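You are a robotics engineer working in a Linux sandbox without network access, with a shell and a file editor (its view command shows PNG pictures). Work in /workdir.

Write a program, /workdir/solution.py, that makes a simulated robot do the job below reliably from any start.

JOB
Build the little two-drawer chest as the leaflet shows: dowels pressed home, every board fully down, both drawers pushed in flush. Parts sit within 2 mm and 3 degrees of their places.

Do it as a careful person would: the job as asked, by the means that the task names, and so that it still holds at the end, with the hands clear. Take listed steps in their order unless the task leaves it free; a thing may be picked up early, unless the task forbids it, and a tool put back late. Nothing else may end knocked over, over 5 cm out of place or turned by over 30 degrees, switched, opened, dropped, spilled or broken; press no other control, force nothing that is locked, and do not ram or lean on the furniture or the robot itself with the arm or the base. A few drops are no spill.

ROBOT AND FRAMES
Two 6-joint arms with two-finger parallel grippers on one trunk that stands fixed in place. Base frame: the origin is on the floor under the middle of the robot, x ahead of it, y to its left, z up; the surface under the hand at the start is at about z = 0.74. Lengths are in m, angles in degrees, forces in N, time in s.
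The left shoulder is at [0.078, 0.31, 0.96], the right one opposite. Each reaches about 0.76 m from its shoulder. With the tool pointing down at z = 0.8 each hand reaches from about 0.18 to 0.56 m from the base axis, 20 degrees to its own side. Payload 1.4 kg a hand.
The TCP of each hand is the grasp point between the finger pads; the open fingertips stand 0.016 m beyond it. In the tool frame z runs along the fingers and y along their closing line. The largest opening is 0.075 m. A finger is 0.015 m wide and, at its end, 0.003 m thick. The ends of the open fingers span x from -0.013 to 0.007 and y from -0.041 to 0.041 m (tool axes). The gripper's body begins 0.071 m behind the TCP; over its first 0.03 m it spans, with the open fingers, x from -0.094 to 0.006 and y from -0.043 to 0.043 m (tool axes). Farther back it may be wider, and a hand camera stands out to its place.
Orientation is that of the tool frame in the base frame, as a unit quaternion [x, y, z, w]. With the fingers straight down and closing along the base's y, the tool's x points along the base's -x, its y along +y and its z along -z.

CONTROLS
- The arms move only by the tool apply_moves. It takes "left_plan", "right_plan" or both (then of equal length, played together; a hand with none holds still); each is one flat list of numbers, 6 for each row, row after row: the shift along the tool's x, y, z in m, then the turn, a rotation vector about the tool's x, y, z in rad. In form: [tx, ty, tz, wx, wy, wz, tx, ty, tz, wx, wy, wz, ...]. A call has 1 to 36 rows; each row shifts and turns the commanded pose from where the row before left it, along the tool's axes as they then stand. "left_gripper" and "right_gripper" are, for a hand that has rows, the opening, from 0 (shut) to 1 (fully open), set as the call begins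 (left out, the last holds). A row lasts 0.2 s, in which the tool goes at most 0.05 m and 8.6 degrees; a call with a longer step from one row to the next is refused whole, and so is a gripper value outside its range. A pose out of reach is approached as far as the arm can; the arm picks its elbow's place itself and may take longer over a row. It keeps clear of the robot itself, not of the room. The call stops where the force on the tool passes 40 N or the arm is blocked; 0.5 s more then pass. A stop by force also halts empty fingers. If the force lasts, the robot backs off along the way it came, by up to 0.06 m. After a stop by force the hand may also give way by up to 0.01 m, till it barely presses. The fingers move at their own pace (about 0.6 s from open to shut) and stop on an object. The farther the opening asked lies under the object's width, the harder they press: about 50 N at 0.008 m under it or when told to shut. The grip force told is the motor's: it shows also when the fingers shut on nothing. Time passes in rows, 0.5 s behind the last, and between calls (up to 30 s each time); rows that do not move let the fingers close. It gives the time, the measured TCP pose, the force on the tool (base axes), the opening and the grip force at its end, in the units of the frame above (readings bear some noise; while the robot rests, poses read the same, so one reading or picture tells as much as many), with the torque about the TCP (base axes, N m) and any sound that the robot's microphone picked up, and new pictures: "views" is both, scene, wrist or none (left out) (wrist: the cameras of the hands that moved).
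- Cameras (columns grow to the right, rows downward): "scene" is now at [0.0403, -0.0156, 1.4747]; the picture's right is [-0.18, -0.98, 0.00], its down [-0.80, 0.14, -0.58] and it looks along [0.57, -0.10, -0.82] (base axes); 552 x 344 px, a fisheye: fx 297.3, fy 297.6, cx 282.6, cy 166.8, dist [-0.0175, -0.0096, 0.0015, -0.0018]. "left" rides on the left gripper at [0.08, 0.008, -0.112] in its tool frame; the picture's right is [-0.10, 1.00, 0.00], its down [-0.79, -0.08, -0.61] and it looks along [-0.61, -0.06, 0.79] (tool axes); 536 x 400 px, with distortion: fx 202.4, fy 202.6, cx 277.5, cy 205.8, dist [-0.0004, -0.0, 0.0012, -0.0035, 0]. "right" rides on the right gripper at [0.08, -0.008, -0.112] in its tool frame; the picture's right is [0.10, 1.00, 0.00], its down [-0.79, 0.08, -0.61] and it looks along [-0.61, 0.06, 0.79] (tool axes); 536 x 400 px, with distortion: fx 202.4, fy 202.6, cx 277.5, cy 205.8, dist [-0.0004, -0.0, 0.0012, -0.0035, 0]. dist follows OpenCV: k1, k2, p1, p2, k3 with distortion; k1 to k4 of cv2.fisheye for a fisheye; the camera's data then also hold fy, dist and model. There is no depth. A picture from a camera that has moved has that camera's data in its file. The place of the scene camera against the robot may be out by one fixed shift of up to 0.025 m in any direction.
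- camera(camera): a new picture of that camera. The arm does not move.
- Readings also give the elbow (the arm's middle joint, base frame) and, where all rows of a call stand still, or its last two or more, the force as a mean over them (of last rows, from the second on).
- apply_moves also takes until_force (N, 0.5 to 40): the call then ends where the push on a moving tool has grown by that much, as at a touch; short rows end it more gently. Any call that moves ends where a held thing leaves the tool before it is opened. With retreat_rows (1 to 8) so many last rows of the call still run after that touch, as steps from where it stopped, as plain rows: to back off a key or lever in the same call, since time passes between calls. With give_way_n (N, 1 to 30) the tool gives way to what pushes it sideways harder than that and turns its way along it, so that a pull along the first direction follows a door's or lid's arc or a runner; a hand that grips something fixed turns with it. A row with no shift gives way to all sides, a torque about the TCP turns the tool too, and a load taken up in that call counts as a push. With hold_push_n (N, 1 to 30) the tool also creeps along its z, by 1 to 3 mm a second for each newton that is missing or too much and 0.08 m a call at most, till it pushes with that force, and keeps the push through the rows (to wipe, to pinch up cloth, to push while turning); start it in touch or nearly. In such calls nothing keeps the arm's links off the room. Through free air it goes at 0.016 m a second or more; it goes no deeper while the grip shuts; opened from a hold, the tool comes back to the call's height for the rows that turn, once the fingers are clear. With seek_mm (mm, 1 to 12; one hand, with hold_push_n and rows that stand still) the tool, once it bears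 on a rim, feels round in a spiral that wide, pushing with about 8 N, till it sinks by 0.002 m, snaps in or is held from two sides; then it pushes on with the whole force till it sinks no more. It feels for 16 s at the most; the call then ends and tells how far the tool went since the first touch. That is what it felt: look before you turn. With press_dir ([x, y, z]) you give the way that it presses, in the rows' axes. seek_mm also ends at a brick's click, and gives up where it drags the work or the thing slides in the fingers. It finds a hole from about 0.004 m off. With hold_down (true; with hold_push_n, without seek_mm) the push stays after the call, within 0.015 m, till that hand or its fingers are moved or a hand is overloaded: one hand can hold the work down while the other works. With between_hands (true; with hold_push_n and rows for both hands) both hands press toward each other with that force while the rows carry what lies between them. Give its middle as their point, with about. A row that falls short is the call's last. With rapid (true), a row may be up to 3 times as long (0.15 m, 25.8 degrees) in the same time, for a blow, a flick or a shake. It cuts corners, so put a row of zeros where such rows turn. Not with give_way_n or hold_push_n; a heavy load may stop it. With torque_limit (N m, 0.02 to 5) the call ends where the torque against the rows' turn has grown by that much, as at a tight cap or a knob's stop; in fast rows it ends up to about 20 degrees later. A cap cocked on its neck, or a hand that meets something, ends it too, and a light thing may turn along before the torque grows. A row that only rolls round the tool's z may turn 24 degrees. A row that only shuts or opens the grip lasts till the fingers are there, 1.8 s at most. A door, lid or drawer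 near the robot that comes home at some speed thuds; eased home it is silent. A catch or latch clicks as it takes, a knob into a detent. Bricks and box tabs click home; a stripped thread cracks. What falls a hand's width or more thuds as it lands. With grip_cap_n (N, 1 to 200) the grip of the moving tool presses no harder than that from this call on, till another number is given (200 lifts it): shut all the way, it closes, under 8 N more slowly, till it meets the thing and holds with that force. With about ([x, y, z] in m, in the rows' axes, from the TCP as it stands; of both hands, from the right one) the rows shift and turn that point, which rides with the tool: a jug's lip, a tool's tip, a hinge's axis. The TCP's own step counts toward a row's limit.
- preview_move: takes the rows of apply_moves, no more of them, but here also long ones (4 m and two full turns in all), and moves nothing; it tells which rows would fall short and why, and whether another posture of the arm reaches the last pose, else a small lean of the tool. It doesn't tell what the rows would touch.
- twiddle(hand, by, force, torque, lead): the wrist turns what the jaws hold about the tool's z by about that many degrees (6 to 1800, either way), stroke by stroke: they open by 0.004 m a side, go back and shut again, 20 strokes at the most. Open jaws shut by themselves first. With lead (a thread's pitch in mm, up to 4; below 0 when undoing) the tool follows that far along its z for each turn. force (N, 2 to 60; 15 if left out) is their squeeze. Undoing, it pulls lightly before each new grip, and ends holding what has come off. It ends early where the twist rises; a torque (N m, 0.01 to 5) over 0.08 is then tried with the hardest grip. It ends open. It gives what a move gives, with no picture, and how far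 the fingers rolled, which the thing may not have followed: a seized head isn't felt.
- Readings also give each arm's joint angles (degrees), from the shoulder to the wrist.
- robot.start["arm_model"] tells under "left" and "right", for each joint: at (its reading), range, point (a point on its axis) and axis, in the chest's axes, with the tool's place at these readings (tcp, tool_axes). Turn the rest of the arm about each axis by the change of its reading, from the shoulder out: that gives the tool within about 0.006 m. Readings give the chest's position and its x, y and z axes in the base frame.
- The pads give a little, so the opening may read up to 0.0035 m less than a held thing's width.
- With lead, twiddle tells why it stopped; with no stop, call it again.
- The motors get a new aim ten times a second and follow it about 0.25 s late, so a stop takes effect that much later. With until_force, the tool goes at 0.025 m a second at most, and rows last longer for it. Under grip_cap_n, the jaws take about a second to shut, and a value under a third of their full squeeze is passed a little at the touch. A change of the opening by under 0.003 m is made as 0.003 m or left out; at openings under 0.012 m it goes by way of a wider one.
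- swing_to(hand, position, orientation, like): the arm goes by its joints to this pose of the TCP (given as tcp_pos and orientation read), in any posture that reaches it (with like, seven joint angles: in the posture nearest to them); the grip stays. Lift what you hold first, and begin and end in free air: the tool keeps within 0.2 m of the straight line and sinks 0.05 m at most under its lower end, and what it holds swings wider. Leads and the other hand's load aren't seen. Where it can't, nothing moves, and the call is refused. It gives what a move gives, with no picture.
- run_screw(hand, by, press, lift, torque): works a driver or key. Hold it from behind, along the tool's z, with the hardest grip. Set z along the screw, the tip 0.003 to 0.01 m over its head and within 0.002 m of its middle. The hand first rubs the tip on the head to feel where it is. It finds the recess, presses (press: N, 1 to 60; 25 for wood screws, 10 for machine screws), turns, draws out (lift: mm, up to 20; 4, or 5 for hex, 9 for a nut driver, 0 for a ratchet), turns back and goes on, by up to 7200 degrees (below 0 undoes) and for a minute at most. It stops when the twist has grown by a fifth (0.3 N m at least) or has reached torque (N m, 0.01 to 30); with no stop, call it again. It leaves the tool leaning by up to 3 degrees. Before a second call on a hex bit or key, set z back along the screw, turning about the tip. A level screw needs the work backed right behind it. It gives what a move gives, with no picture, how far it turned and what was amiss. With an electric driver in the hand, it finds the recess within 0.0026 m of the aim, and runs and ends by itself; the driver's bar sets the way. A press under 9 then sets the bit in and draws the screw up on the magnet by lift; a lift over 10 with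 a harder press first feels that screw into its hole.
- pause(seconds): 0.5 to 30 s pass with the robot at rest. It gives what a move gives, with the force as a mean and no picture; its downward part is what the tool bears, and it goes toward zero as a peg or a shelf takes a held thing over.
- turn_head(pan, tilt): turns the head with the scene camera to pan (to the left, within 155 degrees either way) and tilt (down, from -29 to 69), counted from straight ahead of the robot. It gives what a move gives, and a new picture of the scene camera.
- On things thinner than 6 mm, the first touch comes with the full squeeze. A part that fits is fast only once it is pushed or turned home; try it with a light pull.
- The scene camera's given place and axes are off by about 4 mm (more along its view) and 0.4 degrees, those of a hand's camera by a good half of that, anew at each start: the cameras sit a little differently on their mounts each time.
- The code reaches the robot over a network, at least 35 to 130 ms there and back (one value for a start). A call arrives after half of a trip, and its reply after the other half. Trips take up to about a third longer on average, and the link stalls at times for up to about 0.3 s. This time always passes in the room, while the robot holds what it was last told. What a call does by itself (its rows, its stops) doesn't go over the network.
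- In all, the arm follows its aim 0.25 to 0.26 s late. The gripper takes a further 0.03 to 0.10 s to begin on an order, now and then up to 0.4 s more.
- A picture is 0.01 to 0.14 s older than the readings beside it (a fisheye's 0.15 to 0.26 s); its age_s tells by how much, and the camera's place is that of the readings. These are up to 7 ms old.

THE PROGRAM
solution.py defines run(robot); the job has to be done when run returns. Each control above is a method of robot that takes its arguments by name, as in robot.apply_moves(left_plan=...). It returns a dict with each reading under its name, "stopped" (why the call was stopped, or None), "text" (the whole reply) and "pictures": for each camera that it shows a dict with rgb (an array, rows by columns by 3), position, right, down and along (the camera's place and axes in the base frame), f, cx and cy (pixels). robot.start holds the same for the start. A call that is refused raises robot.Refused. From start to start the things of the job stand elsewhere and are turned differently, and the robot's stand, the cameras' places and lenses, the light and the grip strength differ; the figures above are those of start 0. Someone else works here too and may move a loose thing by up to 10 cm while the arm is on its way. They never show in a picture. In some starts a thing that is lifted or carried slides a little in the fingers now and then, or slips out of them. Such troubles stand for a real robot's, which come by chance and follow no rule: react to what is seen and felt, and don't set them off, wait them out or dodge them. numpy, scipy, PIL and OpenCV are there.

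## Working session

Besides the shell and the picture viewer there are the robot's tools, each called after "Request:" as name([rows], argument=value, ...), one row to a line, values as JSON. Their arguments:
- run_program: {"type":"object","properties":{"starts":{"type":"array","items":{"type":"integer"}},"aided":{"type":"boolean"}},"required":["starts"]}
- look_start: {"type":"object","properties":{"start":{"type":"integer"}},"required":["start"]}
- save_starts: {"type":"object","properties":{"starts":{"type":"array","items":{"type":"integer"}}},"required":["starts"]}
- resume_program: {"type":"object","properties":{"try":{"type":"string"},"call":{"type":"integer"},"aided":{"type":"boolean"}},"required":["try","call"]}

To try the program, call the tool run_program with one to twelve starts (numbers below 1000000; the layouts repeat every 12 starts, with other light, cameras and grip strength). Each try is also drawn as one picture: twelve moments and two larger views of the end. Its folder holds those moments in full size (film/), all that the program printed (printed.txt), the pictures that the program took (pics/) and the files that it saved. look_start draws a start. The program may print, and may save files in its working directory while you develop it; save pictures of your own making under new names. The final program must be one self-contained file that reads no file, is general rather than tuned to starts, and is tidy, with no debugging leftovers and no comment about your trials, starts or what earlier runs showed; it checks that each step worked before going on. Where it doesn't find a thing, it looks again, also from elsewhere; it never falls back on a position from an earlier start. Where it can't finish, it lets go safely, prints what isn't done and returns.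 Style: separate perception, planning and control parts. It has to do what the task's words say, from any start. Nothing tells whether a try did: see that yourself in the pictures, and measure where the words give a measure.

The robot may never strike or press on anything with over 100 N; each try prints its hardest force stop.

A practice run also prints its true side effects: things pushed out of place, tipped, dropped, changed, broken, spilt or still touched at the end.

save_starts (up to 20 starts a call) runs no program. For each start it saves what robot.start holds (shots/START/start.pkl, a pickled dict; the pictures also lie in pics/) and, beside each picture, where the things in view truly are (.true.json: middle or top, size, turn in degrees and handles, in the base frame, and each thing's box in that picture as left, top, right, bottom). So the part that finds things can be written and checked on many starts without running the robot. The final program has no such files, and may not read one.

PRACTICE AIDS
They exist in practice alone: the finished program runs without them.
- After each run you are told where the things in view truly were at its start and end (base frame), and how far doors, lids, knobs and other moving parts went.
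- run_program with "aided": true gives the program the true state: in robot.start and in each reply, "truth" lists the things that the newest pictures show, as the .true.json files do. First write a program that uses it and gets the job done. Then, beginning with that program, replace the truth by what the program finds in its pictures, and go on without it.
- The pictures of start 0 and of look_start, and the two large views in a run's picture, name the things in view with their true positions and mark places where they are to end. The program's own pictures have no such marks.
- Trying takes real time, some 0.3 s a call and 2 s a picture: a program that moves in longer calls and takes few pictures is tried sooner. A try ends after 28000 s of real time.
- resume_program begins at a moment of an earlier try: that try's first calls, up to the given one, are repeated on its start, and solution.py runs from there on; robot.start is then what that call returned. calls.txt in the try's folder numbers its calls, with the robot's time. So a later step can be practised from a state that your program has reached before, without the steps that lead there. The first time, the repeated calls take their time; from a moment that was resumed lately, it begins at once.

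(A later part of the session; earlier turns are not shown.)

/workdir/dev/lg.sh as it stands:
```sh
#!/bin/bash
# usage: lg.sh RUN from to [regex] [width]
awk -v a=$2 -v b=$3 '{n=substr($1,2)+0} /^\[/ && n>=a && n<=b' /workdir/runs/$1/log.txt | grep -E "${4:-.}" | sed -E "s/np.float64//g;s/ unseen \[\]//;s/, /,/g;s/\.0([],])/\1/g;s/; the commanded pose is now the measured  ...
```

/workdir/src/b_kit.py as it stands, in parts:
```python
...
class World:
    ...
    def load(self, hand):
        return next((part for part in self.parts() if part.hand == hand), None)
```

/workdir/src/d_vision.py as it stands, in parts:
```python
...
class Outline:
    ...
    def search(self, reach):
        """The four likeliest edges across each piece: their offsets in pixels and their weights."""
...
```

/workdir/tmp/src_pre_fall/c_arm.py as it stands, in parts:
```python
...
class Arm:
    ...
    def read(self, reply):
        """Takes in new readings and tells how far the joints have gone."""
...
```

```bash
cd /workdir; R=047_start199; dev/lg.sh $R 345 375 . 260; dev/lg.sh $R 700 750 . 230 | tail -45;  dev/lg.sh $R 1064 1120 . 200 | tail -30
```

```text
345 settle l [-0.5,0.1,-0.1]
346 look l [(205,215)] ('held',(7,6),[-0.3,0.1,16.9],[0.3,0,0.96])
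348 settle l [0.6,-0,0.3]
349 look l [(217,229)] ('held',(7,5),[-0.3,0.1,16.9],[0.3,0,0.96])
351 look l [(182,198)] ('held',(9,5),[-0.3,0.1,16.9],[0.3,0,0.96])
351 entry l [1.3,-0.3,-1.4] tilt [0.6,-0] [-3,1,9] ([118,-1.1,31],153,6) ([85,0.5,8],0,0)
354 look l [(225,236)] ('held',(6,4),[-0.3,0.1,16.9],[0.3,0,0.96])
356 settle l [-0.7,0.1,-0.2]
357 look l [(222,232)] ('held',(6,3),[-0.3,0.1,16.9],[0.3,0,0.96])
359 settle l [-0.1,0.4,-1.1]
360 look l [(213,220)] ('held',(9,8),[1.1,0,18.5],[0.3,-0,0.95])
361 settle l [0.2,-0.6,0.8]
362 look l [(223,233)] ('held',(9,5),[1.1,0,18.5],[0.3,-0,0.95])
364 look l [(186,196)] ('held',(5,4),[1.1,0,18.5],[0.3,-0,0.95])
364 entry l [0.4,-0.4,-3.4] tilt [0.2,0.1] [-4,2,9] ([118,-1.1,31],153,7) ([85,0.5,8],0,0)
364 == drive ('left',[1.1,0,18.5],[0.3,-0,0.95],12.5) (30,0)
365 bear l 6 foot [0.3,0.3,-7] tilt [0.6,0.4] [0,1,18] 2 true ([119,-1.1,30],153,7) ([85,0.5,8],0,0)
366 bear l 3 foot [0.2,0.3,-7.7] tilt [0,0.6] [-2,1,22] 2 true ([119,-1.1,30],153,7) ([85,0.5,8],0,0)
367 bear l 3 foot [0.2,-0.1,-9.3] tilt [0.3,0.5] [-2,0,22] 2 true ([119,-1.1,29],153,7) ([85,-0.5,8],0,0)
368 bear l 3 foot [5.1,-1.8,-10.2] tilt [1.3,-0.1] [-4,1,25] 2 true ([123,-2.1,31],150,1) ([85,-0.5,8],0,0)
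369 bear l 4 foot [5.3,-1.1,-13.3] tilt [1,-0.4] [-2,0,26] 2 true ([126,-1.2,31],150,0) ([85,-0.5,8],0,0)
371 fingers l 20.0 19.8 tip [125.1,-0.7,28]
373 look l [(209,225)]
373 == join dowel ([30.2,1.8,21.2],[-0.2,0,-0]) ([128,-2.2,32],150,0) ([85.1,0.7,0.3],[-0.1,-0,-0]) ([85,-0.5,8],0,0)
373 == nudge [-73.2,-200.9,4] [42.8,-127.8,21] right -5.7 known 3 empty 3
707 look l [(329,349)]
709 settle l [0.4,0.3,-1.4]
710 look l [(332,354)]
713 settle l [-1.2,-0.9,-0.6]
714 look l [(322,344)]
715 fingers l 0.0 14.4 tip [-7.6,185.2,55.2]
717 look l [(340,364)] ('held',(54,49),[4.3,0.7,71.1],[-0.21,-0.01,-0.98])
720 look l [(252,269)] ('held',(53,47),[3.9,0.6,71.6],[-0.2,-0.01,-0.98])
720 vantage r partition 1.0 [-51.5,-205.9,97.2]
722 look l [(185,196),(214,242)] ('held',(72,66),[4.1,0.8,71.4],[-0.21,-0.01,-0.98])
726 settle l [-0.1,0.3,0.1]
727 look l [(190,199),(214,243)] ('held',(77,71),[4.2,0.8,71.4],[-0.21,-0.01,-0.98])
727 hover partition ([-0.1,0.1,38.9],[-0.1,0.1,0.1]) ([79,-0.4,81],0,0) q [-19,28,97,42,-4,-22]
728 lower partition 14.0 stays 0.7 ([0.8,0.1,31.5],[-0.1,-0.1,0.3]) [0,0,1]
729 lower partition 10.5 stays 0.5 ([0.2,-0.7,27.9],[-0.1,0.1,0.2]) [0,1,2]
730 press l (12,) None [-3,0,12] [76.1,-1.4,76.1] [([83.1,-1,21],[0.1,0.4,-0])]
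733 fingers l 26.4 26.4 tip [76.2,-1.3,77]
735 look l [(169,176),(212,231)]
735 vantage l partition 0.7 [14.4,-91.8,232]
735 vantage r partition 0.7 [93.6,-118.4,192.6]
738 look l [(253,271)]
738 == misfit partition inf ([0.4,0,21.4],[-0.2,-3.5,0.1]) ([77,-0.3,63],0,4) chest ([85.3,-0.4,0.2],[0.1,0,-0.1]) ([86,0.5,8],0,0)
738 vantage l partition 0.6 [-1.5,-61.6,146.7]
738 vantage r partition 0.8 [-78.1,-160.1,117.4]
740 look l [(266,289)]
740 == misfit partition inf ([0.9,-0,21],[-0.6,-3.8,-0.1]) ([77,-0.3,63],0,4) chest ([85.3,-0.1,0.2],[0.1,-0,-0]) ([86,0.5,8],0,0)
740 vantage l partition 0.6 [-26.6,-121.3,112.5]
740 vantage r partition 0.8 [110.4,-146.6,206.2]
742 look l [(220,244)]
742 == misfit partition inf ([0.8,-0.1,21.1],[-0.5,-3.8,-0.1]) ([77,-0.3,63],0,4) chest ([85.3,0,0.1],[0,0,-0]) ([86,0.5,8],0,0)
742 vantage l partition 0.5 [33.5,95.6,175.6]
742 vantage r partition 0.9 [40.2,-150.5,217.3]
744 look l [(216,227)]
744 == misfit partition inf ([0.7,-0.5,20.7],[-0.2,-3.9,0.2]) ([77,-0.3,63],0,4) chest ([85.5,-0.1,0.1],[0,-0,-0]) ([86,0.5,8],0,0)
744 vantage l partition 0.6 [-14.8,124.5,159]
744 vantage r partition 0.9 [-24.4,-164.3,158.7]
746 look l [(193,203)]
746 == misfit partition inf ([0.8,-0.7,20.9],[-0.1,-3.8,0.1]) ([77,-0.3,63],0,4) chest ([85.5,-0.1,0.1],[0,-0,-0]) ([86,0.5,8],0,0)
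746 vantage l partition 0.6 [3.2,84.1,172.6]
746 vantage r partition 0.8 [-29.1,-74,163.5]
748 look l [(228,242)]
748 == misfit partition inf ([0.7,-0.7,21],[-0.3,-3.8,0.1]) ([77,-0.3,63],0,4) chest ([85.5,-0.1,0.1],[0,-0,0]) ([86,0.5,8],0,0)
748 TROUBLE the partition is not fully down
748 == recover 
750 == take partition ([86.2,-0.8,21.1],[-0.3,-3.8,0.1]) ([77,-0.3,63],0,4) left -0.2 [-9.3,0,70.7] [ 0.21  0.   -0.98]
1075 look l [(260,272)] ('held',(54,50),[6.7,0.5,69.6],[-0.21,-0,-0.98])
1077 look l [(253,270)] ('held',(54,50),[6.7,0.9,69.7],[-0.21,-0.01,-0.98])
1077 vantage r partition 1.0 [70.1,-249.8,182.2]
1079 look l [(257,272),(183,195)] ('held',(91,86),[7.1,0.7,69.3],[-0.21,-0.01,-0.98])
1083 settle l [0.1,0.3,0.5]
1084 look l [(262,276),(191,198)] ('held',(95,90),[7.3,0.6,69.2],[-0.21,-0,-0.98])
1084 hover partition ([-0.6,-0.5,38.7],[-0.1,0.2,-0.1]) ([79,-1.4,81],0,1) q [-19,28,96,41,-4,-21]
1085 lower partition 14.0 stays 0.6 ([0.2,-0.4,31.3],[-0.1,0.1,-0.2]) [-1,0,0]
1086 lower partition 10.5 stays -0.3 ([-0.1,0.5,26.9],[0.2,0.1,-0.2]) [-1,0,0]
1087 press l (12,) None [-6,1,12] [79.7,0.6,72.6] [([83.4,1.2,19.1],[0.4,0.6,-0.2])]
1090 fingers l 26.4 26.4 tip [79.5,0.5,73.5]
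1092 look l [(245,261),(187,195)]
1092 vantage l partition 0.7 [45.1,-111.9,216.7]
1092 vantage r partition 0.8 [64.1,-194.1,76.3]
1095 look l [(186,192)]
1095 == misfit partition 0.0 ([0.2,0.6,16.9],[0.2,-0.1,-0.6]) ([79,-0.4,59],0,0) chest ([85.9,-0.4,0.4],[0.1,0.1,-0]) ([86,-0.5,8],0,0)
1095 == join partition ([0.2,0.6,16.9],[0.2,-0.1,-0.6]) ([79,-0.4,59],0,0) ([85.9,-0.4,0.4],[0.1,0.1,-0]) ([86,-0.5,8],0,0)
1095 == take right side ([0.1,232.7,-0.1],[0,-0.2,-0.7]) ([-1,232.1,42],0,0) left -0.2 [-9.3,0,70.7] [ 0.21  0.   -0.98]
1097 look l [(285,293)]
1100 settle l [1.1,-0.4,0.8]
1101 look l [(276,291)]
1102 settle l [0.4,-0.4,-0.6]
1103 look l [(277,289)]
1104 fingers l 0.0 14.4 tip [-5.1,230.9,53.6]
1106 look l [(277,296)] ('held',(53,46),[6.2,1.1,69.2],[-0.21,-0.01,-0.98])
1108 look l [(248,271)] ('held',(44,42),[5.9,1.5,69.5],[-0.21,-0.02,-0.98])
1108 vantage r right side inf False
1109 look l [(246,271)] ('held',(44,40),[5.9,1.5,69.5],[-0.21,-0.02,-0.98])
1116 settle l [-1.8,-0.1,0.2]
1117 look l [(252,281)] ('held',(47,43),[5.9,1.5,69.5],[-0.21,-0.02,-0.98])
```

```bash
cd /workdir; cat dev/cr.py; sed -n 100,181p src/b_kit.py
```

```text
import sys,cv2,numpy as np
# usage: cr.py run cols scale name[:x,y,w,h]... : montage of overlays
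run,cols,sc=sys.argv[1],int(sys.argv[2]),float(sys.argv[3]); ims=[]
import glob
for a in sys.argv[4:]:
    n,*c=a.split(':'); f=glob.glob(f'/workdir/runs/{run}/ov/{int(n.rstrip("lr")):04d}_{n[-1] if n[-1] in "lr" else "?"}.jpg')[0]; im=cv2.imread(f)
    if c: x,y,w,h=map(int,c[0].split(',')); im=im[y:y+h,x:x+w]
    im=cv2.resize(im,None,fx=sc,fy=sc,interpolation=cv2.INTER_AREA); cv2.putText(im,n,(5,im.shape[0]-6),0,0.5,(0,255,255),1); ims.append(im)
H=max(i.shape[0] for i in ims);W=max(i.shape[1] for i in ims)
ims=[cv2.copyMakeBorder(i,0,H-i.shape[0],0,W-i.shape[1],0) for i in ims]
while len(ims)%cols: ims.append(np.zeros_like(ims[0]))
cv2.imwrite('/tmp/a.png',np.vstack([np.hstack(ims[r:r+cols]) for r in range(0,len(ims),cols)]))
                       for group in (part.boxes, part.bulk))
        bare = [(points, colour) for points, colour in self.rounds
                if not any(np.all((lo < points.mean(axis=0)) & (points.mean(axis=0) < hi)) for lo, hi, _ in boxes + bulk)]
        self.rounds = bare + [(apply(place, points), colour) for points, colour in part.rounds]
        self.boxes, self.bulk, part.home = self.boxes + boxes, self.bulk + bulk, True

    def pegs(self):
        """The dowels, pins and knobs alone."""
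        twin = self.at(self.pose)
        twin.boxes = []
        return twin


def make_upright(name):
    rear, y, _ = UPRIGHTS[name]
    pins = [(turned([(75, 4), (82.5, 4), (84.7, 2.5)], x), WOOD) for x in PEGS]
    return Part(name, [(-67.5, rear, -7.4, 7.4, 0.5, 74.7, WHITE)], pins,
                [(x - 4, x + 4, -4, 4, 75, 85, WOOD) for x in PEGS], pose((0, y * MM, 0)))


def make_back():
    return Part('back', [(-124.5, 124.5, -1.4, 1.4, -0.3, 73.2, BROWN)], at=pose((0, BACK_Y * MM, 0)))


def make_top():
    return Part('top', [(-67.4, 67.4, -134.8, 134.8, 0.3, 14.8, WHITE), (55.6, 67.4, -134.8, 134.8, 14.8, 40, WHITE)],
                at=pose((-0.1, 0, 0.025)))


def make_drawer(at):
    """A drawer; its frame is at the middle of the front's lower edge, with x toward the back."""
    boxes = [(0, 7.8, -55.1, 55.1, 0.5, 72.8, PINK),
             (7.8, 116.5, -55.1, -50.2, 0, 62.8, WOOD), (7.8, 116.5, 50.2, 55.1, 0, 62.8, WOOD),
             (113.7, 118.7, -52.5, 52.5, 0, 62.8, WOOD), (7.8, 113.7, -50.2, 50.2, 0, 4.2, WOOD)]
    knob = turned([(-20, 5), (-16, 8.5), (-12, 4.5)])[:, ::-1] + [0, 0, 39]
    return Part('drawer', boxes, [(knob, WOOD)], [(-20, 0, -8.5, 8.5, 30.5, 47.5, WOOD)], at)


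def make_dowel(at):
    """A dowel; its frame is in its middle, with z along it."""
    shape = turned([(-15, 2.6), (-13.3, 4), (13.3, 4), (15, 2.6)])
    return Part('dowel', rounds=[(shape, WOOD)], bulk=[(-3.8, 3.8, -3.8, 3.8, -15, 15, WOOD)], at=at)


def make_room():
    """The table, and the space taken by the leaflets and by things beside the board."""
    return Part('room', [(-215, 600, -900, 900, -60, TABLE, GREY)], edges=False, bulk=[
        (265, 600, -900, 900, TABLE, 260, OTHER),
        (-215, 270, 395, 900, TABLE, 70, OTHER), (-215, 270, -900, -395, TABLE, 70, OTHER)])


def make_trunk(at):
    """The space taken by the robot's trunk and by the mounts of its arms; its frame is the base frame."""
    return Part('trunk', edges=False, at=at, bulk=[
        (-50, 155, -900, 900, 400, 1400, OTHER), (0, 180, 120, 480, 400, 890, OTHER), (0, 180, -480, -120, 400, 890, OTHER)])


class World:
    """What is known of the things on the table."""

    def __init__(self):
        self.room, self.board, self.chest = make_room(), make_board(), Chest()
        self.uprights = [make_upright(name) for name in UPRIGHTS]
        self.back, self.top = make_back(), make_top()
        self.drawers, self.dowels = [], []

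    def parts(self):
        """The work board, and all that can move on it."""
        parts = [self.board, self.chest, *self.uprights, self.back, self.top, *self.drawers, *self.dowels]
        return [part for part in parts if not part.home]

    def besides(self, part):
        return [rest for rest in self.parts() if rest is not part]

    def loose_dowels(self):
        return [dowel for dowel in self.dowels if not dowel.hand]

    def lost(self):
        return [part for part in self.parts() if part.lost and not part.hand]

    def load(self, hand):
        return next((part for part in self.parts() if part.hand == hand), None)
```

```bash
cd /workdir; cat dev/ends.py; python3 dev/ends.py 047 | cut -c1-250; cat > /tmp/s1.py <<'EOF'
import re,glob
for f in sorted(glob.glob('/workdir/runs/04[02679]_*/log.txt')):
    L=open(f).read().split('\n'); 
    i=0; out=[]
    for i,l in enumerate(L):
        if '== drive' in l:
            b=[];j=i+1
            while j<len(L) and '== ' not in L[j] and 'TROUBLE' not in L[j]:
                if ' bear ' in L[j]: b.append(L[j])
                j+=1
            prev=[x for x in L[:i] if ' bear ' in x]
            g=lambda x:int(re.search(r'\] (\d+) true',x).group(1))
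            try:
                s0=g(prev[-1]) if prev else 0; sn=g(b[-1])-s0
            except Exception as e: sn=None
            if not sn or 'join dowel' not in L[j]: out.append((l.split(']')[0],sn,len(b),L[j][:150]))
    for o in out: print(f.split('/')[-2],*o)
EOF
python3 /tmp/s1.py
```

```text
import sys,glob,pickle,re,numpy as np
for f in sorted(sum([glob.glob(f'/workdir/runs/{p}*/log.txt') for p in sys.argv[1:]],[])):
    t=open(f).read()
    if 'checkpoint <lambda>' not in t: continue
    L=pickle.load(open(f[:-3]+'pkl','rb'))
    dz=[eval(m)[2] for m in re.findall(r'== join dowel \(.*?\]\) \((\[.*?\]),',t)]
    est=[(eval(m[0])[0]+67.5,eval(m[1])[2]) for m in re.findall(r'== join drawer \((\[.*?\]), (\[.*?\])\)',t)]
    i0=int(re.findall(r'\[(\d+) \S+ checkpoint slide_drawers_in',t)[0])
    rows={}
    for c in L[i0:]:
        T=c[2].get('truth',[])
        g=lambda n:sorted([x['centre'] for x in T if n in x['name']],key=lambda c:c[1])
        pl,top,s,p,d=g('plinth'),g('chest top'),g('side'),g('partition'),g('drawer')
        if len(s)==2 and pl and top and len(d)==2:
            s=np.array(s); ey=s[1]-s[0]; ey/=np.linalg.norm(ey); ex=np.cross(ey,[0,0,1]); c0=np.mean([pl[0],top[0],s[0],s[1]],axis=0)
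            rows[str((pl,d))]=[(np.array(x)-c0)@e*1000 for x in d for e in (ex,ey)]
    r=np.array(list(rows.values()))
    print(f[14:-8],'dowel z',[round(z) for z in dz],'est',np.round(est,1).tolist(),'true',len(r),(r.mean(axis=0)+[18.15,63.75,18.15,-63.75]).round(1) if len(r) else '', 'troubles',t.count('TROUBLE'))
047_start198 dowel z [21, 21, 21, 21, 21, 21] est [[-0.5, 0.0], [-0.1, 0.5]] true 11 [ 0.5  0.5  0.1 -0.3] troubles 2
047_start199 dowel z [21, 21, 32, 21, 21, 21] est [[0.6, 0.9], [0.0, 0.5]] true 10 [ 0.4 -0.1  0.5  0.2] troubles 10
047_start200 dowel z [21, 21, 21, 21, 21, 21] est [[-0.7, -0.0], [-0.8, 0.2]] true 12 [0.5 0.2 0.5 0.2] troubles 0
047_start201 dowel z [21, 21, 21, 21, 21, 21] est [[-0.9, -0.1], [-0.6, -0.4]] true 10 [ 0.7  0.8 -0.7  0.3] troubles 1
047_start203 dowel z [21, 21, 21, 21, 21, 21] est [[-0.2, 1.1], [-0.6, -0.4]] true 14 [0.9 0.2 0.9 0.1] troubles 4
047_start205 dowel z [21, 21, 21, 21, 21, 21] est [[-0.4, 0.8], [-0.1, 0.1]] true 11 [-1.1 -0.1  0.3  0.7] troubles 3
047_start206 dowel z [21, 21, 21, 21, 21, 21] est [[-0.7, 1.3], [-0.8, -1.1]] true 12 [-1.  -0.2 -0.7  0.6] troubles 1
047_start207 dowel z [21, 21, 21, 21, 21, 21] est [[-0.5, 0.1], [0.6, 1.2]] true 1 [ 0.4  0.2 -0.6  0.7] troubles 1
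047_start208 dowel z [21, 21, 21, 21, 21, 21] est [[-1.2, 1.2], [-0.1, -0.3]] true 11 [0.8 0.1 0.8 0.2] troubles 1
047_start209 dowel z [21, 21, 21, 21, 21, 21] est [[-0.6, 0.9], [0.2, 0.4]] true 11 [-1.1 -0.1  0.9 -0.5] troubles 1
047_start199 [364 675s 0 5 [373 697s] == join dowel ([30.2, 1.8, 21.2], [-0.2, 0.0, -0.0]) ([128.0, -2.2, 32.0], 150.0, 0) ([85.1, 0.7, 0.3], [-0.1, -0.0, -0.0]) ([85.0, -0.5, 8
```

```bash
cd /workdir; grep -n "    def view" -A48 src/h_planner.py; python3 - <<'EOF'
import pickle,numpy as np
L=pickle.load(open('/workdir/runs/047_start199/log.pkl','rb'))
last=None
for n,(name,k,r) in enumerate(L):
    T=r.get('truth',[])
    pl=[t for t in T if 'plinth' in t['name']]
    if pl and n>370:
        d=[(t['name'],np.round((np.array(t['centre'])-pl[0]['centre'])*1000).tolist(),t['tilt']) for t in T if 'dowel' in t['name'] and abs(t['centre'][1]-pl[0]['centre'][1])<0.03 and t['centre'][0]-pl[0]['centre'][0]>0]
        if d and str(d)!=last: print(n,d); last=str(d)
EOF
```

```text
466:    def viewpoints(self, hand, points, weights, obstacles):
467-        """Free tool poses whose camera frames some weighted points, and the points' worth from there; the best come first."""
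468-        count, base = 700, self.cal.board()
469-        aims = points[self.random.choice(len(points), count, p=weights / weights.sum())]
470-        draws = self.random.uniform([-70, -10, -100, 0.12], [70, 55, 100, 0.27], (count, 4))
471-        seat = inverse(self.cal.fingers[hand])
472-        tools = []
473-        for aim, (swing, tilt, roll, distance) in zip(aims, draws):
474-            outward = aim - apply(inverse(base), SHOULDER[hand])
475-            R = tool_axes(np.arctan2(outward[1], outward[0]) + swing * DEG, tilt * DEG, roll * DEG)
476-            ray = unit([*self.random.uniform([-0.8, -0.6], [0.8, 0.6]), 1])
477-            tools.append(pose(aim - R @ apply(seat, distance * ray), R))
478-        tools = np.array(tools)
479-        joints = self.cal.joints(hand, tools)
480-        tools, joints = (values[joint_room(joints) > 3 * DEG] for values in (tools, joints))
481-        local = apply(inverse(tools @ seat), points)
482-        framed = np.all(np.abs(local[..., :2]) < [1.15, 0.85] * local[..., 2:], axis=-1)
483-        worth = framed * weights * np.minimum(1, 0.18 / np.maximum(np.linalg.norm(local, axis=-1), 0.01)) ** 2
484-        worth *= np.exp(-0.15 * np.linalg.norm(joints - self.arms[hand].q, axis=1))[:, None]
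485-        space = Space(obstacles, self.world.load(hand))
486-        for i in np.argsort(-worth.sum(axis=1)):
487-            if space.clearance(tools[i], self.arms[hand].width) > 0.02:
488-                yield tools[i], worth[i]
489-
490:    def view(self, hand, points, weights, floor, taken=()):
491-        """The tool pose over a floor whose camera shows most of some weighted points, and how much that is.
492-
493-        It differs from those of the pictures that have been taken.
494-        """
495-        best = None, 0
496-        options = (option for option in self.viewpoints(hand, points, weights, self.things()) if option[0][2, 3] > floor)
497-        for tool, worth in itertools.islice(options, 40):
498-            if worth.sum() <= best[1]:
499-                break
500-            eye = (tool @ inverse(self.cal.fingers[hand]))[:3, 3]
501-            solids = Solids(self.things()[1:] + [make_hand(hand, self.arms[hand].width, tool)])
502-            gain = worth[solids.cast(eye, points - eye)[0] > 0.98].sum()
503-            gain *= min([1] + [np.linalg.norm(picture.pose[:3, 3] - eye) / 0.16 for picture in taken])
504-            if gain > best[1]:
505-                best = tool, gain
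506-        return best
507-
508-    def vantage(self, hand, part, way=()):
509-        """The tool pose whose camera best tells how a part stands to the chest, and the doubt that is left.
510-
511-        It keeps clear of the hand that holds the part, on their way through some places.
512-        """
513-        tools = [place @ inverse(part.grip) for place in (part.pose, *way)] if part.hand else []
514-        tools += [raised(tool, 0.045) for tool in tools[-1:]]
515-        busy = [make_hand(part.hand, 0.03, tool) for tool in tools]
516-        joints = [q for q in (self.cal.joints(part.hand, tool) for tool in tools) if np.all(np.isfinite(q))]
517-        own, chest = (apply(thing.pose, thing.shell(0.04)) for thing in (part, self.world.chest))
518-        points = np.vstack([own, chest[np.argsort(Solids([part]).distance(chest, 0.2))[:len(own)]]])
519-        lens, best = copy.copy(self.lenses[hand]), (None, np.inf)
520-        obstacles = self.things() + busy + [part.at(place) for place in (part.pose, *way)]
521-        options = self.viewpoints(hand, points, np.ones(len(points)), obstacles)
522-        options = (tool for tool, _ in options if not joints or self.apart(hand, [self.cal.joints(hand, tool)], joints) > 0.03)
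523-        for tool in itertools.islice(options, 50):
524-            lens.pose = tool @ inverse(self.cal.fingers[hand])
525-            blockers = self.things([part, self.world.chest]) + busy[:1] + [make_hand(hand, self.arms[hand].width, tool)]
526-            best = min(best, (tool, foresee(lens, part, self.world.chest, blockers)), key=lambda option: option[1])
527-        return best
371 [('fluted dowel', [43.0, -1.0, 24.0], 0)]
569 [('fluted dowel', [44.0, -1.0, 24.0], 0)]
693 [('fluted dowel', [43.0, 0.0, 24.0], 0)]
694 [('fluted dowel', [44.0, -1.0, 24.0], 0)]
696 [('fluted dowel', [43.0, -2.0, 24.0], 0)]
698 [('fluted dowel', [43.0, -1.0, 24.0], 0)]
723 [('fluted dowel', [61.0, -6.0, 13.0], 91)]
730 [('fluted dowel', [62.0, -6.0, 12.0], 88)]
731 [('fluted dowel', [62.0, -6.0, 13.0], 88)]
757 [('fluted dowel', [62.0, -6.0, 13.0], 87)]
758 [('fluted dowel', [62.0, -6.0, 13.0], 91)]
776 [('fluted dowel', [63.0, -5.0, 13.0], 87)]
779 [('fluted dowel', [63.0, -5.0, 13.0], 88)]
806 [('fluted dowel', [63.0, -5.0, 13.0], 87)]
807 [('fluted dowel', [63.0, -5.0, 13.0], 90)]
824 [('fluted dowel', [63.0, -4.0, 12.0], 88)]
825 [('fluted dowel', [63.0, -4.0, 13.0], 88)]
854 [('fluted dowel', [63.0, -4.0, 13.0], 87)]
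855 [('fluted dowel', [64.0, -4.0, 13.0], 90)]
868 [('fluted dowel', [64.0, -4.0, 13.0], 87)]
870 [('fluted dowel', [64.0, -4.0, 13.0], 88)]
871 [('fluted dowel', [64.0, -4.0, 13.0], 87)]
898 [('fluted dowel', [65.0, -4.0, 13.0], 90)]
923 [('fluted dowel', [66.0, -4.0, 13.0], 88)]
948 [('fluted dowel', [66.0, -4.0, 13.0], 90)]
955 [('fluted dowel', [66.0, -3.0, 13.0], 86)]
956 [('fluted dowel', [66.0, -3.0, 13.0], 87)]
985 [('fluted dowel', [66.0, -3.0, 13.0], 91)]
997 [('fluted dowel', [67.0, -4.0, 13.0], 86)]
999 [('fluted dowel', [67.0, -4.0, 13.0], 87)]
1032 [('fluted dowel', [67.0, -4.0, 13.0], 90)]
1042 [('fluted dowel', [67.0, -3.0, 13.0], 83)]
1043 [('fluted dowel', [67.0, -3.0, 12.0], 84)]
1044 [('fluted dowel', [67.0, -3.0, 13.0], 86)]
1045 [('fluted dowel', [66.0, -3.0, 13.0], 87)]
1046 [('fluted dowel', [66.0, -3.0, 13.0], 88)]
1073 [('fluted dowel', [66.0, -3.0, 13.0], 86)]
1074 [('fluted dowel', [67.0, -3.0, 13.0], 90)]
1087 [('fluted dowel', [68.0, -2.0, 14.0], 81)]
1088 [('fluted dowel', [68.0, -2.0, 16.0], 73)]
1089 [('fluted dowel', [67.0, -2.0, 20.0], 55)]
1090 [('fluted dowel', [75.0, 1.0, 5.0], 142)]
1130 [('fluted dowel', [75.0, 1.0, 5.0], 141)]
1196 [('fluted dowel', [75.0, 1.0, 5.0], 140)]
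1204 [('fluted dowel', [75.0, 1.0, 5.0], 139)]
1206 [('fluted dowel', [75.0, 2.0, 5.0], 139)]
1231 [('fluted dowel', [75.0, 2.0, 5.0], 138)]
1240 [('fluted dowel', [76.0, 2.0, 5.0], 138)]
```

```bash
cd /workdir; cat src/f_search.py
```

```text
def log_colours(picture):
    """Log colours of a picture, with its white taken as zero."""
    rgb = cv2.GaussianBlur(picture.rgb, (0, 0), 0.7)
    light = rgb.mean(axis=2)
    bright = (light > np.percentile(light, 85)) & (rgb.max(axis=2) < 250)
    white = np.median(rgb[bright], axis=0) if bright.sum() > 200 else np.full(3, 240.0)
    return np.log((rgb + 6) / (white + 6)).astype(np.float32)


def find_board(picture, level):
    """The board's rough pose in the base frame, from its blue in a scene picture; or None."""
    r, g, b = cv2.split(log_colours(picture))
    # How blue the board comes out depends on the light, so there is one layer for each of several bounds.
    blue = np.dstack([(b - r > least) & (np.minimum(b - g, g - r) > 0.18 * least) & (b > -2.2)
                      for least in (0.03, 0.12, 0.22, 0.32)]).astype(np.float32)
    white = ((r > -0.3) & (b > -0.3)).astype(np.float32)
    x, y = np.meshgrid(np.arange(-0.2, 0.21, 0.012), np.arange(-0.378, 0.39, 0.012))
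    x, y = x.ravel(), y.ravel()
    inside = (np.abs(x) < 0.18) & (np.abs(y) < 0.35)
    slab = (np.abs(y) < 0.12) & ((np.abs(x - 0.085) < 0.055) | (np.abs(x + 0.1) < 0.055))
    points = np.c_[x, y, np.where(slab, np.where(x > 0, 0.017, 0.04), 0.0)]
    wants_blue = np.where(inside, np.where(slab, -1.0, 1.0), -1.5)

    def score(places):
        turns = np.array([rot_z(a) for a in places[:, 2]])
        world = np.einsum('nij,pj->npi', turns, points) + np.c_[places[:, :2], np.full(len(places), level)][:, None]
        pixels = picture.project(world)[0]
        return (wants_blue @ picture.sample(pixels, blue)).max(axis=1) + 0.5 * picture.sample(pixels, white) @ slab

    places = np.array(list(itertools.product(np.arange(0.3, 0.72, 0.03), np.arange(-0.3, 0.41, 0.03), [-0.15, 0, 0.15])))
    best = places[score(places).argmax()]
    for size in (0.012, 0.006, 0.003):
        steps = np.arange(-2, 3) * size
        places = best + np.array(list(itertools.product(steps, steps, 4 * steps)))
        scores = score(places)
        best = places[scores.argmax()]
    return pose([best[0], best[1], level], rot_z(best[2])) if scores.max() > 0.12 * inside.sum() else None


def ramp(values, low, high):
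    return np.clip((values - low) / (high - low), 0, 1)


@functools.lru_cache(4)
def likeness(picture):
    """How much each pixel looks like wood (first layer) and like a drawer's pink front (second)."""
    r, g, b = cv2.split(log_colours(picture))
    lit = ramp(r, -2.7, -2.2)
    wood = ramp(r - b, 0.15, 0.36) * ramp(g - b, 0.07, 0.2) * lit
    pink = ramp(r - g, 0.09, 0.18) * ramp((r - g) - 1.6 * (g - b), -0.03, 0.06) * ramp(g - b, -0.36, -0.24) * lit
    return np.dstack([wood, pink])


def sight(picture, points):
    """How well a picture shows each point: 0 if hidden or outside, 1 if near and in the open."""
    if picture.free is None:
        grid = np.stack(np.meshgrid(*(np.arange(0, n, 3) for n in picture.size)), axis=-1)
        depth = picture.solids.cast(picture.pose[:3, 3], picture.rays(grid))[0]
        picture.free = cv2.erode(np.minimum(depth, 9).astype(np.float32), np.ones((2, 2)))
    pixels, depth = picture.project(points)
    cells = np.clip(np.nan_to_num(pixels / 3 + 1), 0, np.array(picture.free.shape[::-1]) - 1).astype(int)
    seen = picture.inside(pixels, 6) & (depth > 0.04) & (picture.free[cells[..., 1], cells[..., 0]] > depth - 0.002)
    return pixels, seen * np.minimum(1, picture.focal[0] * 0.0009 / np.maximum(depth, 0.01)) ** 2


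def plan_view(picture, points):
    """The likeness to wood at a grid of points, and how well the picture shows them."""
    pixels, seen = sight(picture, points)
    return picture.sample(pixels, likeness(picture))[..., 0], seen


def stencil(boxes, angle, cell, radius):
    """A mask of rectangles (x0, x1, y0, y1 in millimetres), turned about the middle of the mask."""
    steps = np.arange(-radius, radius + 1) * cell / MM
    x, y = np.meshgrid(steps, steps, indexing='ij')
    u, v = x * np.cos(angle) + y * np.sin(angle), y * np.cos(angle) - x * np.sin(angle)
    soft = cell / MM / 2
    return np.max([ramp(np.minimum(np.minimum(u - x0, x1 - u), np.minimum(v - y0, y1 - v)), -soft, soft)
                   for x0, x1, y0, y1 in boxes], axis=0).astype(np.float32)


def cover(values, known, mask, usual):
    """Mean of the known values under a mask, at each place; the usual value stands for the rest."""
    share = cv2.filter2D((known * (values - usual)).astype(np.float32), -1, mask / mask.sum())
    return usual + share


def peaks(scores, least, apart, count):
    """Places (turn, row, column) of the best scores, each some cells apart from the better ones."""
    best, found = scores.max(axis=0), []
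    while len(found) < count and best.max() > least:
        i, j = np.unravel_index(best.argmax(), best.shape)
        found.append((scores[:, i, j].argmax(), i, j))
        best[max(i - apart, 0):i + apart + 1, max(j - apart, 0):j + apart + 1] = -np.inf
    return found


def field(cell, area):
    """A grid of points over an area (x0, x1, y0, y1) of the board's plane."""
    x, y = np.meshgrid(np.arange(*area[:2], cell), np.arange(*area[2:], cell), indexing='ij')
    return np.stack([x, y, 0 * x], axis=-1)


def resting_places(parts, area, cell):
    """A grid of points where the middle of a lying dowel could be, and which of them are open to one."""
    points = field(cell, area)
    height, closed = np.full(points.shape[:-1], -1.0), np.zeros(points.shape[:-1], bool)
    for part in parts:
        local = apply(inverse(part.pose), points + [0, 0, part.pose[2, 3]])[..., :2]
        for lo, hi, _ in part.boxes + [box for box in part.bulk if box[2] == OTHER]:
            over = np.all((local >= lo[:2]) & (local <= hi[:2]), axis=-1)
            height = np.where(over, np.maximum(height, part.pose[2, 3] + hi[2]), height)
            closed |= over & (part.name == 'drawer')
    points[..., 2] = np.maximum(height, TABLE * MM) + 0.0045
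    return points, (height > -0.5) & (height < 0.045) & ~closed


def drawer_evidence(picture, area):
    """Rays of a picture that reach the board's level in the area, and what their pixels look like."""
    pixels = np.stack(np.meshgrid(*(np.arange(0, n, 2) for n in picture.size)), axis=-1).reshape(-1, 2)
    points = picture.on_level(pixels, 0.002)
    near = np.all((points[:, :2] > np.array(area[0::2]) - [0, 0.1]) & (points[:, :2] < np.array(area[1::2]) + 0.1), axis=1)
    pixels = pixels[near & (sight(picture, points)[1] > 0)]
    return picture.pose[:3, 3], picture.rays(pixels), likeness(picture)[pixels[:, 1], pixels[:, 0]]


def drawer_match(evidence, places):
    """How well a drawer at each place (x, y, turn) explains the wood and pink pixels."""
    eye, rays, like = evidence
    c, s = np.cos(places[:, 2:]), np.sin(places[:, 2:])
    dx, dy = eye[0] - places[:, :1], eye[1] - places[:, 1:2]
    start = [c * dx + s * dy + 0.06, c * dy - s * dx, eye[2]]
    slope = [1 / (v + 1e-9) for v in (c * rays[:, 0] + s * rays[:, 1], c * rays[:, 1] - s * rays[:, 0], rays[:, 2])]

    def meet(*box):
        ends = [[(box[2 * i + j] * MM - start[i]) * slope[i] for j in (0, 1)] for i in range(3)]
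        enter = [np.minimum(*pair) for pair in ends]
        first = np.maximum(np.maximum(enter[0], enter[1]), enter[2])
        last = np.minimum(np.minimum(np.maximum(*ends[0]), np.maximum(*ends[1])), np.maximum(*ends[2]))
        return np.where(first < last, first, np.inf), first > enter[2]

    front, (body, through_wall) = meet(0, 8, -55, 55, 0, 73)[0], meet(8, 119, -50, 50, 0, 63)
    pink = np.isfinite(front) & ~(through_wall & (body < front))
    wood = np.isfinite(body) & ~pink
    return pink @ (2 * like[:, 1] + 0.2 * like[:, 0] - 0.6) + wood @ (like[:, 0] + 0.2 * like[:, 1] - 0.45)


def spot_drawer(picture, area):
    """The pose at which a drawer best explains what the known things do not; or None."""
    eye, rays, like = drawer_evidence(picture, area)
    spots = (eye + rays * (0.04 - eye[2]) / rays[:, 2:])[:, :2]
    middles = field(0.014, area).reshape(-1, 3)[:, :2]
    filled = np.array([like[np.abs(spots - middle).max(axis=1) < 0.04].sum() for middle in middles])
    middles = middles[np.argsort(-filled)[:80]]
    near = np.abs(spots[:, None] - middles).max(axis=2).min(axis=1) < 0.11
    places = np.array([[x, y, a] for x, y in middles for a in np.arange(0, 360, 15) * DEG])
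    for size in (0.006, 0.004, 0.002, 0):
        scores = np.concatenate([drawer_match((eye, rays[near], like[near]), batch)
                                 for batch in np.array_split(places, len(places) // 60 + 1)])
        best = places[np.argsort(-scores)[:8]]
        places = np.repeat(best, 25, axis=0) + np.random.default_rng(0).normal(size=(200, 3)) * [size, size, 14 * size]
        places = np.vstack([best, places])
    return pose([*best[0, :2], 0], rot_z(best[0, 2])) @ pose([-0.06, 0, 0]) if scores.max() > 60 else None


def spot_dowels(picture, parts, area):
    """Poses at which a dowel may stand in the holder or lie on one of the parts or on the table."""
    found = []
    for x, y in HOLDER_HOLES:
        wood, seen = plan_view(picture, np.array([[[x, y, z] for z in (19, 22, 25, 28, 30)]]) * MM)
        if seen.min() > 0.1 and wood.mean() > 0.5:
            found.append(pose((x * MM, y * MM, 0.018)))
    cell, angles = 0.0015, np.arange(0, 180, 12) * DEG
    points, open_ = resting_places(parts, area, cell)
    wood, seen = plan_view(picture, points)
    known = (seen > 0.05) & open_
    ring = [(-13, 13, 8, 11), (-13, 13, -11, -8), (19, 23, -5, 5), (-23, -19, -5, 5)]
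    scores = np.array([cover(wood, known, stencil([(-13, 13, -2.5, 2.5)], angle, cell, 16), 0.2)
                       - 0.7 * cover(wood, known, stencil(ring, angle, cell, 16), 0.1) for angle in angles])
    return found + [pose(points[i, j], rot_z(angles[k]) @ rot_y(np.pi / 2)) for k, i, j in peaks(scores, 0.36, 4, 16)]


def stands_out(picture, dowel):
    """Whether a picture shows wood within the outline of a dowel, and something else all round it."""
    pixels, depth = picture.project(apply(dowel.pose, dowel.rounds[0][0]))
    shape = np.zeros(picture.rgb.shape[:2], np.uint8)
    cv2.fillConvexPoly(shape, cv2.convexHull(np.round(16 * pixels).astype(np.int32)), 1, shift=4)
    away = cv2.distanceTransform(1 - shape, cv2.DIST_L2, 3) * depth.mean() / picture.focal[0]
    wood, shares = likeness(picture)[..., 0], []
    for area, inner in ((shape > 0, True), ((away > 0.002) & (away < 0.0045), False)):
        rows, columns = np.nonzero(area)
        if len(rows) < 12:
            return False
        hit, box, _ = picture.solids.cast(picture.pose[:3, 3], picture.rays(np.c_[columns, rows]))
        telling = hit > depth.mean() - 0.004 if inner else ~np.isin(picture.solids.colour[box], (WOOD, PINK))
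        if telling.mean() < 0.4:
            return False
        shares.append(wood[rows, columns][telling].mean())
    return shares[0] > 0.5 and shares[1] < 0.22


def confirm(picture, part, others):
    """Fits a newly spotted part to one picture, and tells if its outline is there."""
    place, cov = picture.pose, picture.cov
    picture.cov = spread(0.1, 0.1, 0.1, 0.03, 0.03, 0.03)
    seen = refine([picture], [part], [part], others + picture.blockers)
    picture.pose, picture.cov = place, cov
    return bool(seen) and picture.counts[part][1] >= 8


def track_down(picture, part, others, places, doubt, share=0.5):
    """The pose near one of some places at which a picture shows most of a part's outline, well over a share of it; or None."""
    best = 5, None
    for place in places:
        twin = part.at(place)
        twin.doubt(doubt)
        if confirm(picture, twin, others):
            looked, found = picture.counts[twin]
            best = max(best, (found - share * looked, twin.pose), key=lambda option: option[0])
    return best[1]


def white_evidence(picture, point):
    """Rays of a picture that pass near a point, how far they are free, and how well a white board in their way would fit."""
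    pixels = np.stack(np.meshgrid(*(np.arange(0, n, 4) for n in picture.size)), axis=-1).reshape(-1, 2)
    eye, rays = picture.pose[:3, 3], picture.rays(pixels)
    free, box, _ = picture.solids.cast(eye, rays)
    r, g, b = log_colours(picture)[pixels[:, 1], pixels[:, 0]].T
    white = ramp(g, -1.9, -1.3) * (1 - ramp(b - r, 0.16, 0.28)) * (1 - 0.7 * ramp(r - b, 0.25, 0.45))
    gain = np.where(np.isin(picture.solids.colour[box], (WHITE, OTHER)), 0.5 * white - 0.5, 2 * white - 1)
    near = (np.linalg.norm(np.cross(unit(rays), point - eye), axis=1) < 0.2) & (free > 0.13) & (np.abs(gain) > 0.1)
    return eye, rays[near], free[near], gain[near].astype(np.float32)


def upright_match(pictures, evidence, part, around, places):
    """How well an upright at each of some poses explains the white and the wood in some pictures, and rests on other things."""
    boxes = Solids([part.at(place) for place in places], bulk=False)
    scores = sum(gain @ (boxes.entries(eye, rays)[0] < free[:, None]) for eye, rays, free, gain in evidence)
    pins = apply(places, np.array([points.mean(axis=0) for points, _ in part.rounds]))
    for picture in pictures:
        wood, seen = plan_view(picture, pins)
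        scores += 25 * np.sum(wood * (seen > 0.2), axis=1)
    gaps = around.distance(apply(places, part.shell(0.02)), 0.02).min(axis=1)
    return scores - 8 * len(pictures) * np.maximum(np.abs(gaps) - 0.002, 0) / MM


def spot_upright(pictures, part, others):
    """Some unlike poses, the likeliest first, into which an upright may have fallen from where it was last; and their scores."""
    random, point, around = np.random.default_rng(0), apply(part.pose, part.middle()), Solids(others)
    evidence = [white_evidence(picture, point) for picture in pictures]
    draws = random.uniform([-0.11, -0.13, 0, -1.5, -0.4, -1.9], [0.11, 0.13, 0.08, 1.5, 0.4, 1.9], (5000, 6))
    scale = np.array([1, 1, 1, 17, 17, 25])
    for size in (0.012, 0.009, 0.006, 0.004, 0.003, 0.002, 0.0015, 0):
        places = np.tile(np.eye(4), (len(draws), 1, 1))
        places[:, :3, :3] = rot_z(heading(part.pose)) @ Rotation.from_euler('ZYX', draws[:, 3:]).as_matrix()
        places[:, :3, 3] = draws[:, :3] + point * [1, 1, 0] - places[:, :3, :3] @ part.middle()
        scores = np.concatenate([upright_match(pictures, evidence, part, around, batch)
                                 for batch in np.array_split(places, len(places) // 200 + 1)])
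        kept = []
        for i in np.argsort(-scores):
            if len(kept) < 12 + 2500 * size and np.all(np.linalg.norm((draws[kept] - draws[i]) / scale, axis=1) > 0.006 + size):
                kept.append(i)
        steps = random.normal(size=(50, len(kept), 6)) * random.uniform(0.2, 1, (50, len(kept), 1)) * size * scale
        draws = np.vstack([draws[kept], *(draws[kept] + steps)])
    return places[kept], scores[kept]


def pin_down(pictures, part, others):
    """The pose of a lost upright that some pictures bear out best, and the share of its outline that they show."""
    options = []
    for place, score in itertools.islice(zip(*spot_upright(pictures, part, others)), 6):
        views, twin = [copy.copy(picture) for picture in pictures if picture.hand], part.at(place)
        for view in views:
            view.cov = spread(0.3, 0.3, 0.3, 0.1, 0.1, 0.1)
        twin.doubt(spread(3, 3, 3, 3, 3, 3), place @ pose(part.middle()))
        looked, found = fit(views, [twin], [twin], others)[twin]
        options.append((found - 0.4 * looked + 0.03 * score, twin.pose, found / max(looked, 20)))
    return max(options, key=lambda option: option[0])[1:]


def spot_fingers(picture, width, at):
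    """How far the open fingers stand from their expected pose in the camera's frame; or None."""
    view = copy.copy(picture)
    view.pose, view.cov = np.eye(4), spread(0.01, 0.01, 0.01, 0.001, 0.001, 0.001)
    tips = make_fingertips(width, at)
    tips.cov = spread(2.5, 2, 2.5, 0.2, 0.2, 0.2)
    body = Part('body', HAND_BOXES[:1], at=at, edges=False)
    return step_between(at, tips.pose) if refine([view], [tips], [tips], [body]) else None
```

```bash
cd /workdir; python3 dev/cr.py 047_start199 3 1 351l 360l 362l 364l 373l; cat /tmp/k1.py; cat dev/env.py; cat dev/y3.py dev/y6.py
```

```text
exec(open('/workdir/dev/env.py').read()); offline()
import re,json,glob
def pic(run,log,n,hand):
    want=log[n][2]['pictures'][hand]
    for m in range(n,n+200):
        f=f'/workdir/runs/{run}/pics/{m:03d}_{hand}'
        if os.path.exists(f+'.json'):
            d=json.load(open(f+'.json'))
            if np.allclose(d['position'],want['position'],atol=1e-4) and abs(d['age_s']-want['age_s'])<1e-3:
                d['rgb']=cv2.imread(f+'.png')[...,::-1]; return Picture(d,hand)
def cases(run):
    L=open(f'/workdir/runs/{run}/log.txt').read().splitlines(); out=[]
    for i,l in enumerate(L):
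        m=re.match(r'\[(\d+) \d+s\] == (join drawer|pull) \(\[([-\d.]+), ([-\d.]+),.*?\]\) \(\[([-\d.]+), ([-\d.]+),',l)
        if m:
            k=[j for j in range(i) if ' look ' in L[j]][-1]; h=L[k].split()[3]
            pl=re.findall(r'\(\[([-\d.]+), [-\d.]+, 8.0\]',l)
            out.append((int(L[k].split()[0][1:]),{'l':'left','r':'right'}[h[0]],float(m[3]),float(m[4]),float(m[5])-float(pl[0])+18 if pl else np.nan,m[2]))
    return out
def setup(run,n,hand,bay,done):
    job=load(run+'/put_top_on'); log=pickle.load(open(f'/workdir/runs/{run}/log.pkl','rb')); w=job.world; rig=job.rig
    for name,k,r in log[P.n:n+1]:
        for h,a in rig.arms.items():
            if h+'_tcp_pos' in r:
                mv=a.read(r)
                if mv>0.15*DEG: rig.cal.travelled(h,mv)
    w.drawers=[]
    for b in done: w.chest.join(make_drawer(np.eye(4)),flush(b))
    p=pic(run,log,n,hand); a=rig.arms[hand]; p.pose,p.cov,_=rig.cal.expect(hand,a.q,a.sense); w.chest.stir(1)
    bl=[w.room]+[rig.plan.hand(h) for h in HANDS]
    d=make_drawer(w.chest.pose@flush(bay)); d.base=w.chest; d.doubt(IN_BAY); w.drawers=[d]
    p0=copy.copy(p); observe([p],w.parts(),bl)
    d.pose=w.chest.pose@flush(bay); d.doubt(IN_BAY); d.stir(0.5); w.chest.stir(0.5)
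    seen=observe([p],w.parts(),bl); p.blockers=bl
    return job,p,d,seen
if __name__=='__main__':
  for run in sorted(r.split('/')[-1] for r in glob.glob('/workdir/runs/04[26]_*')):
    done=[]
    for n,hand,x,y,true,kind in cases(run):
        bay=np.sign(y)*BAY_Y
        if kind=='pull' or 'pull' in [c[5] for c in cases(run)] and done: 
            continue
        job,p,d,seen=setup(run,n,hand,bay,done); w=job.world
        dep=lambda T:round(((inverse(w.chest.pose)@T)[0,3]-CHEST_FRONT)/MM,1)
        knob=d.at(d.pose); knob.boxes=[]; knob.doubt(spread(4,0.3,0.1,0.05,0.05,0.05),w.chest.pose@flush(bay))
        pp=copy.copy(p)
        blk=d.at(d.pose); blk.rounds=[]
        c=fit([pp],[knob],[knob],[copy.copy(b) for b in w.besides(d)+[blk]])[knob]
        sd=np.sqrt(knob.cov[0,0])/MM
        print(run,n,'logged',round(x+67.5,1),'true',round(true,1),'full',dep(d.pose),p.counts[d],'knob',dep(knob.pose),c,'sd',round(sd,2),flush=True)
        done.append(bay)
import glob as _g
for _f in sorted(_g.glob('/workdir/src/[a-z]_*.py'))+['/workdir/dev/dbg.py']: exec(compile(open(_f).read(),_f,'exec'))
def offline():
    g=globals(); exec(open('/workdir/dev/probe.py').read(),g); import types
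    g['P']=types.SimpleNamespace(n=0,t=0,truth=[]); m=types.ModuleType('<run_path>'); m.__dict__.update(g); sys.modules['<run_path>']=m
def run(robot): stages(robot,['set_dowels','stand_uprights','fit_back','put_top_on','slide_drawers_in','put_board_back',lambda j:j.rig.park(*HANDS)])
_mount=Carcass.mount
def mount(s,part,place,pegs):
    if not hasattr(part,'spoilt'):
        part.spoilt=1; a=np.random.default_rng(P.n).uniform(0,6.28); off=0.003*rot_z(a)[:,0]; say('== spoil',mm(off))
        s.bench.bring(part,s.chest.pose@raised(place,pegs+0.02)); s.bench.hover(part,s.chest,raised(shifted(place,off),pegs+0.0025))
        s.lower(part,shifted(place,1.7*off),pegs-0.008,0.002); s.rig.relax(part.hand); s.rig.rise(part.hand,0.012)
        say('== tilts',[min(t['tilt'],180-t['tilt']) for t in P.truth if t['name']=='fluted dowel'])
    return _mount(s,part,place,pegs)
Carcass.mount=mount
import os
def run(robot):
    t=robot.start['t']; ck=min(('034_start122','034_start124','034_start117','034_start119'),key=lambda r:abs(pickle.load(open(f'/workdir/runs/{r}/log.pkl','rb'))[pickle_n(r)][2]['t']-t))
    stages(robot,['stand_uprights','fit_back','put_top_on'],ck=ck+'/set_dowels')
def pickle_n(r): return int([l for l in open(f'/workdir/runs/{r}/log.txt') if 'checkpoint set_dowels' in l][0][1:].split()[0])
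```

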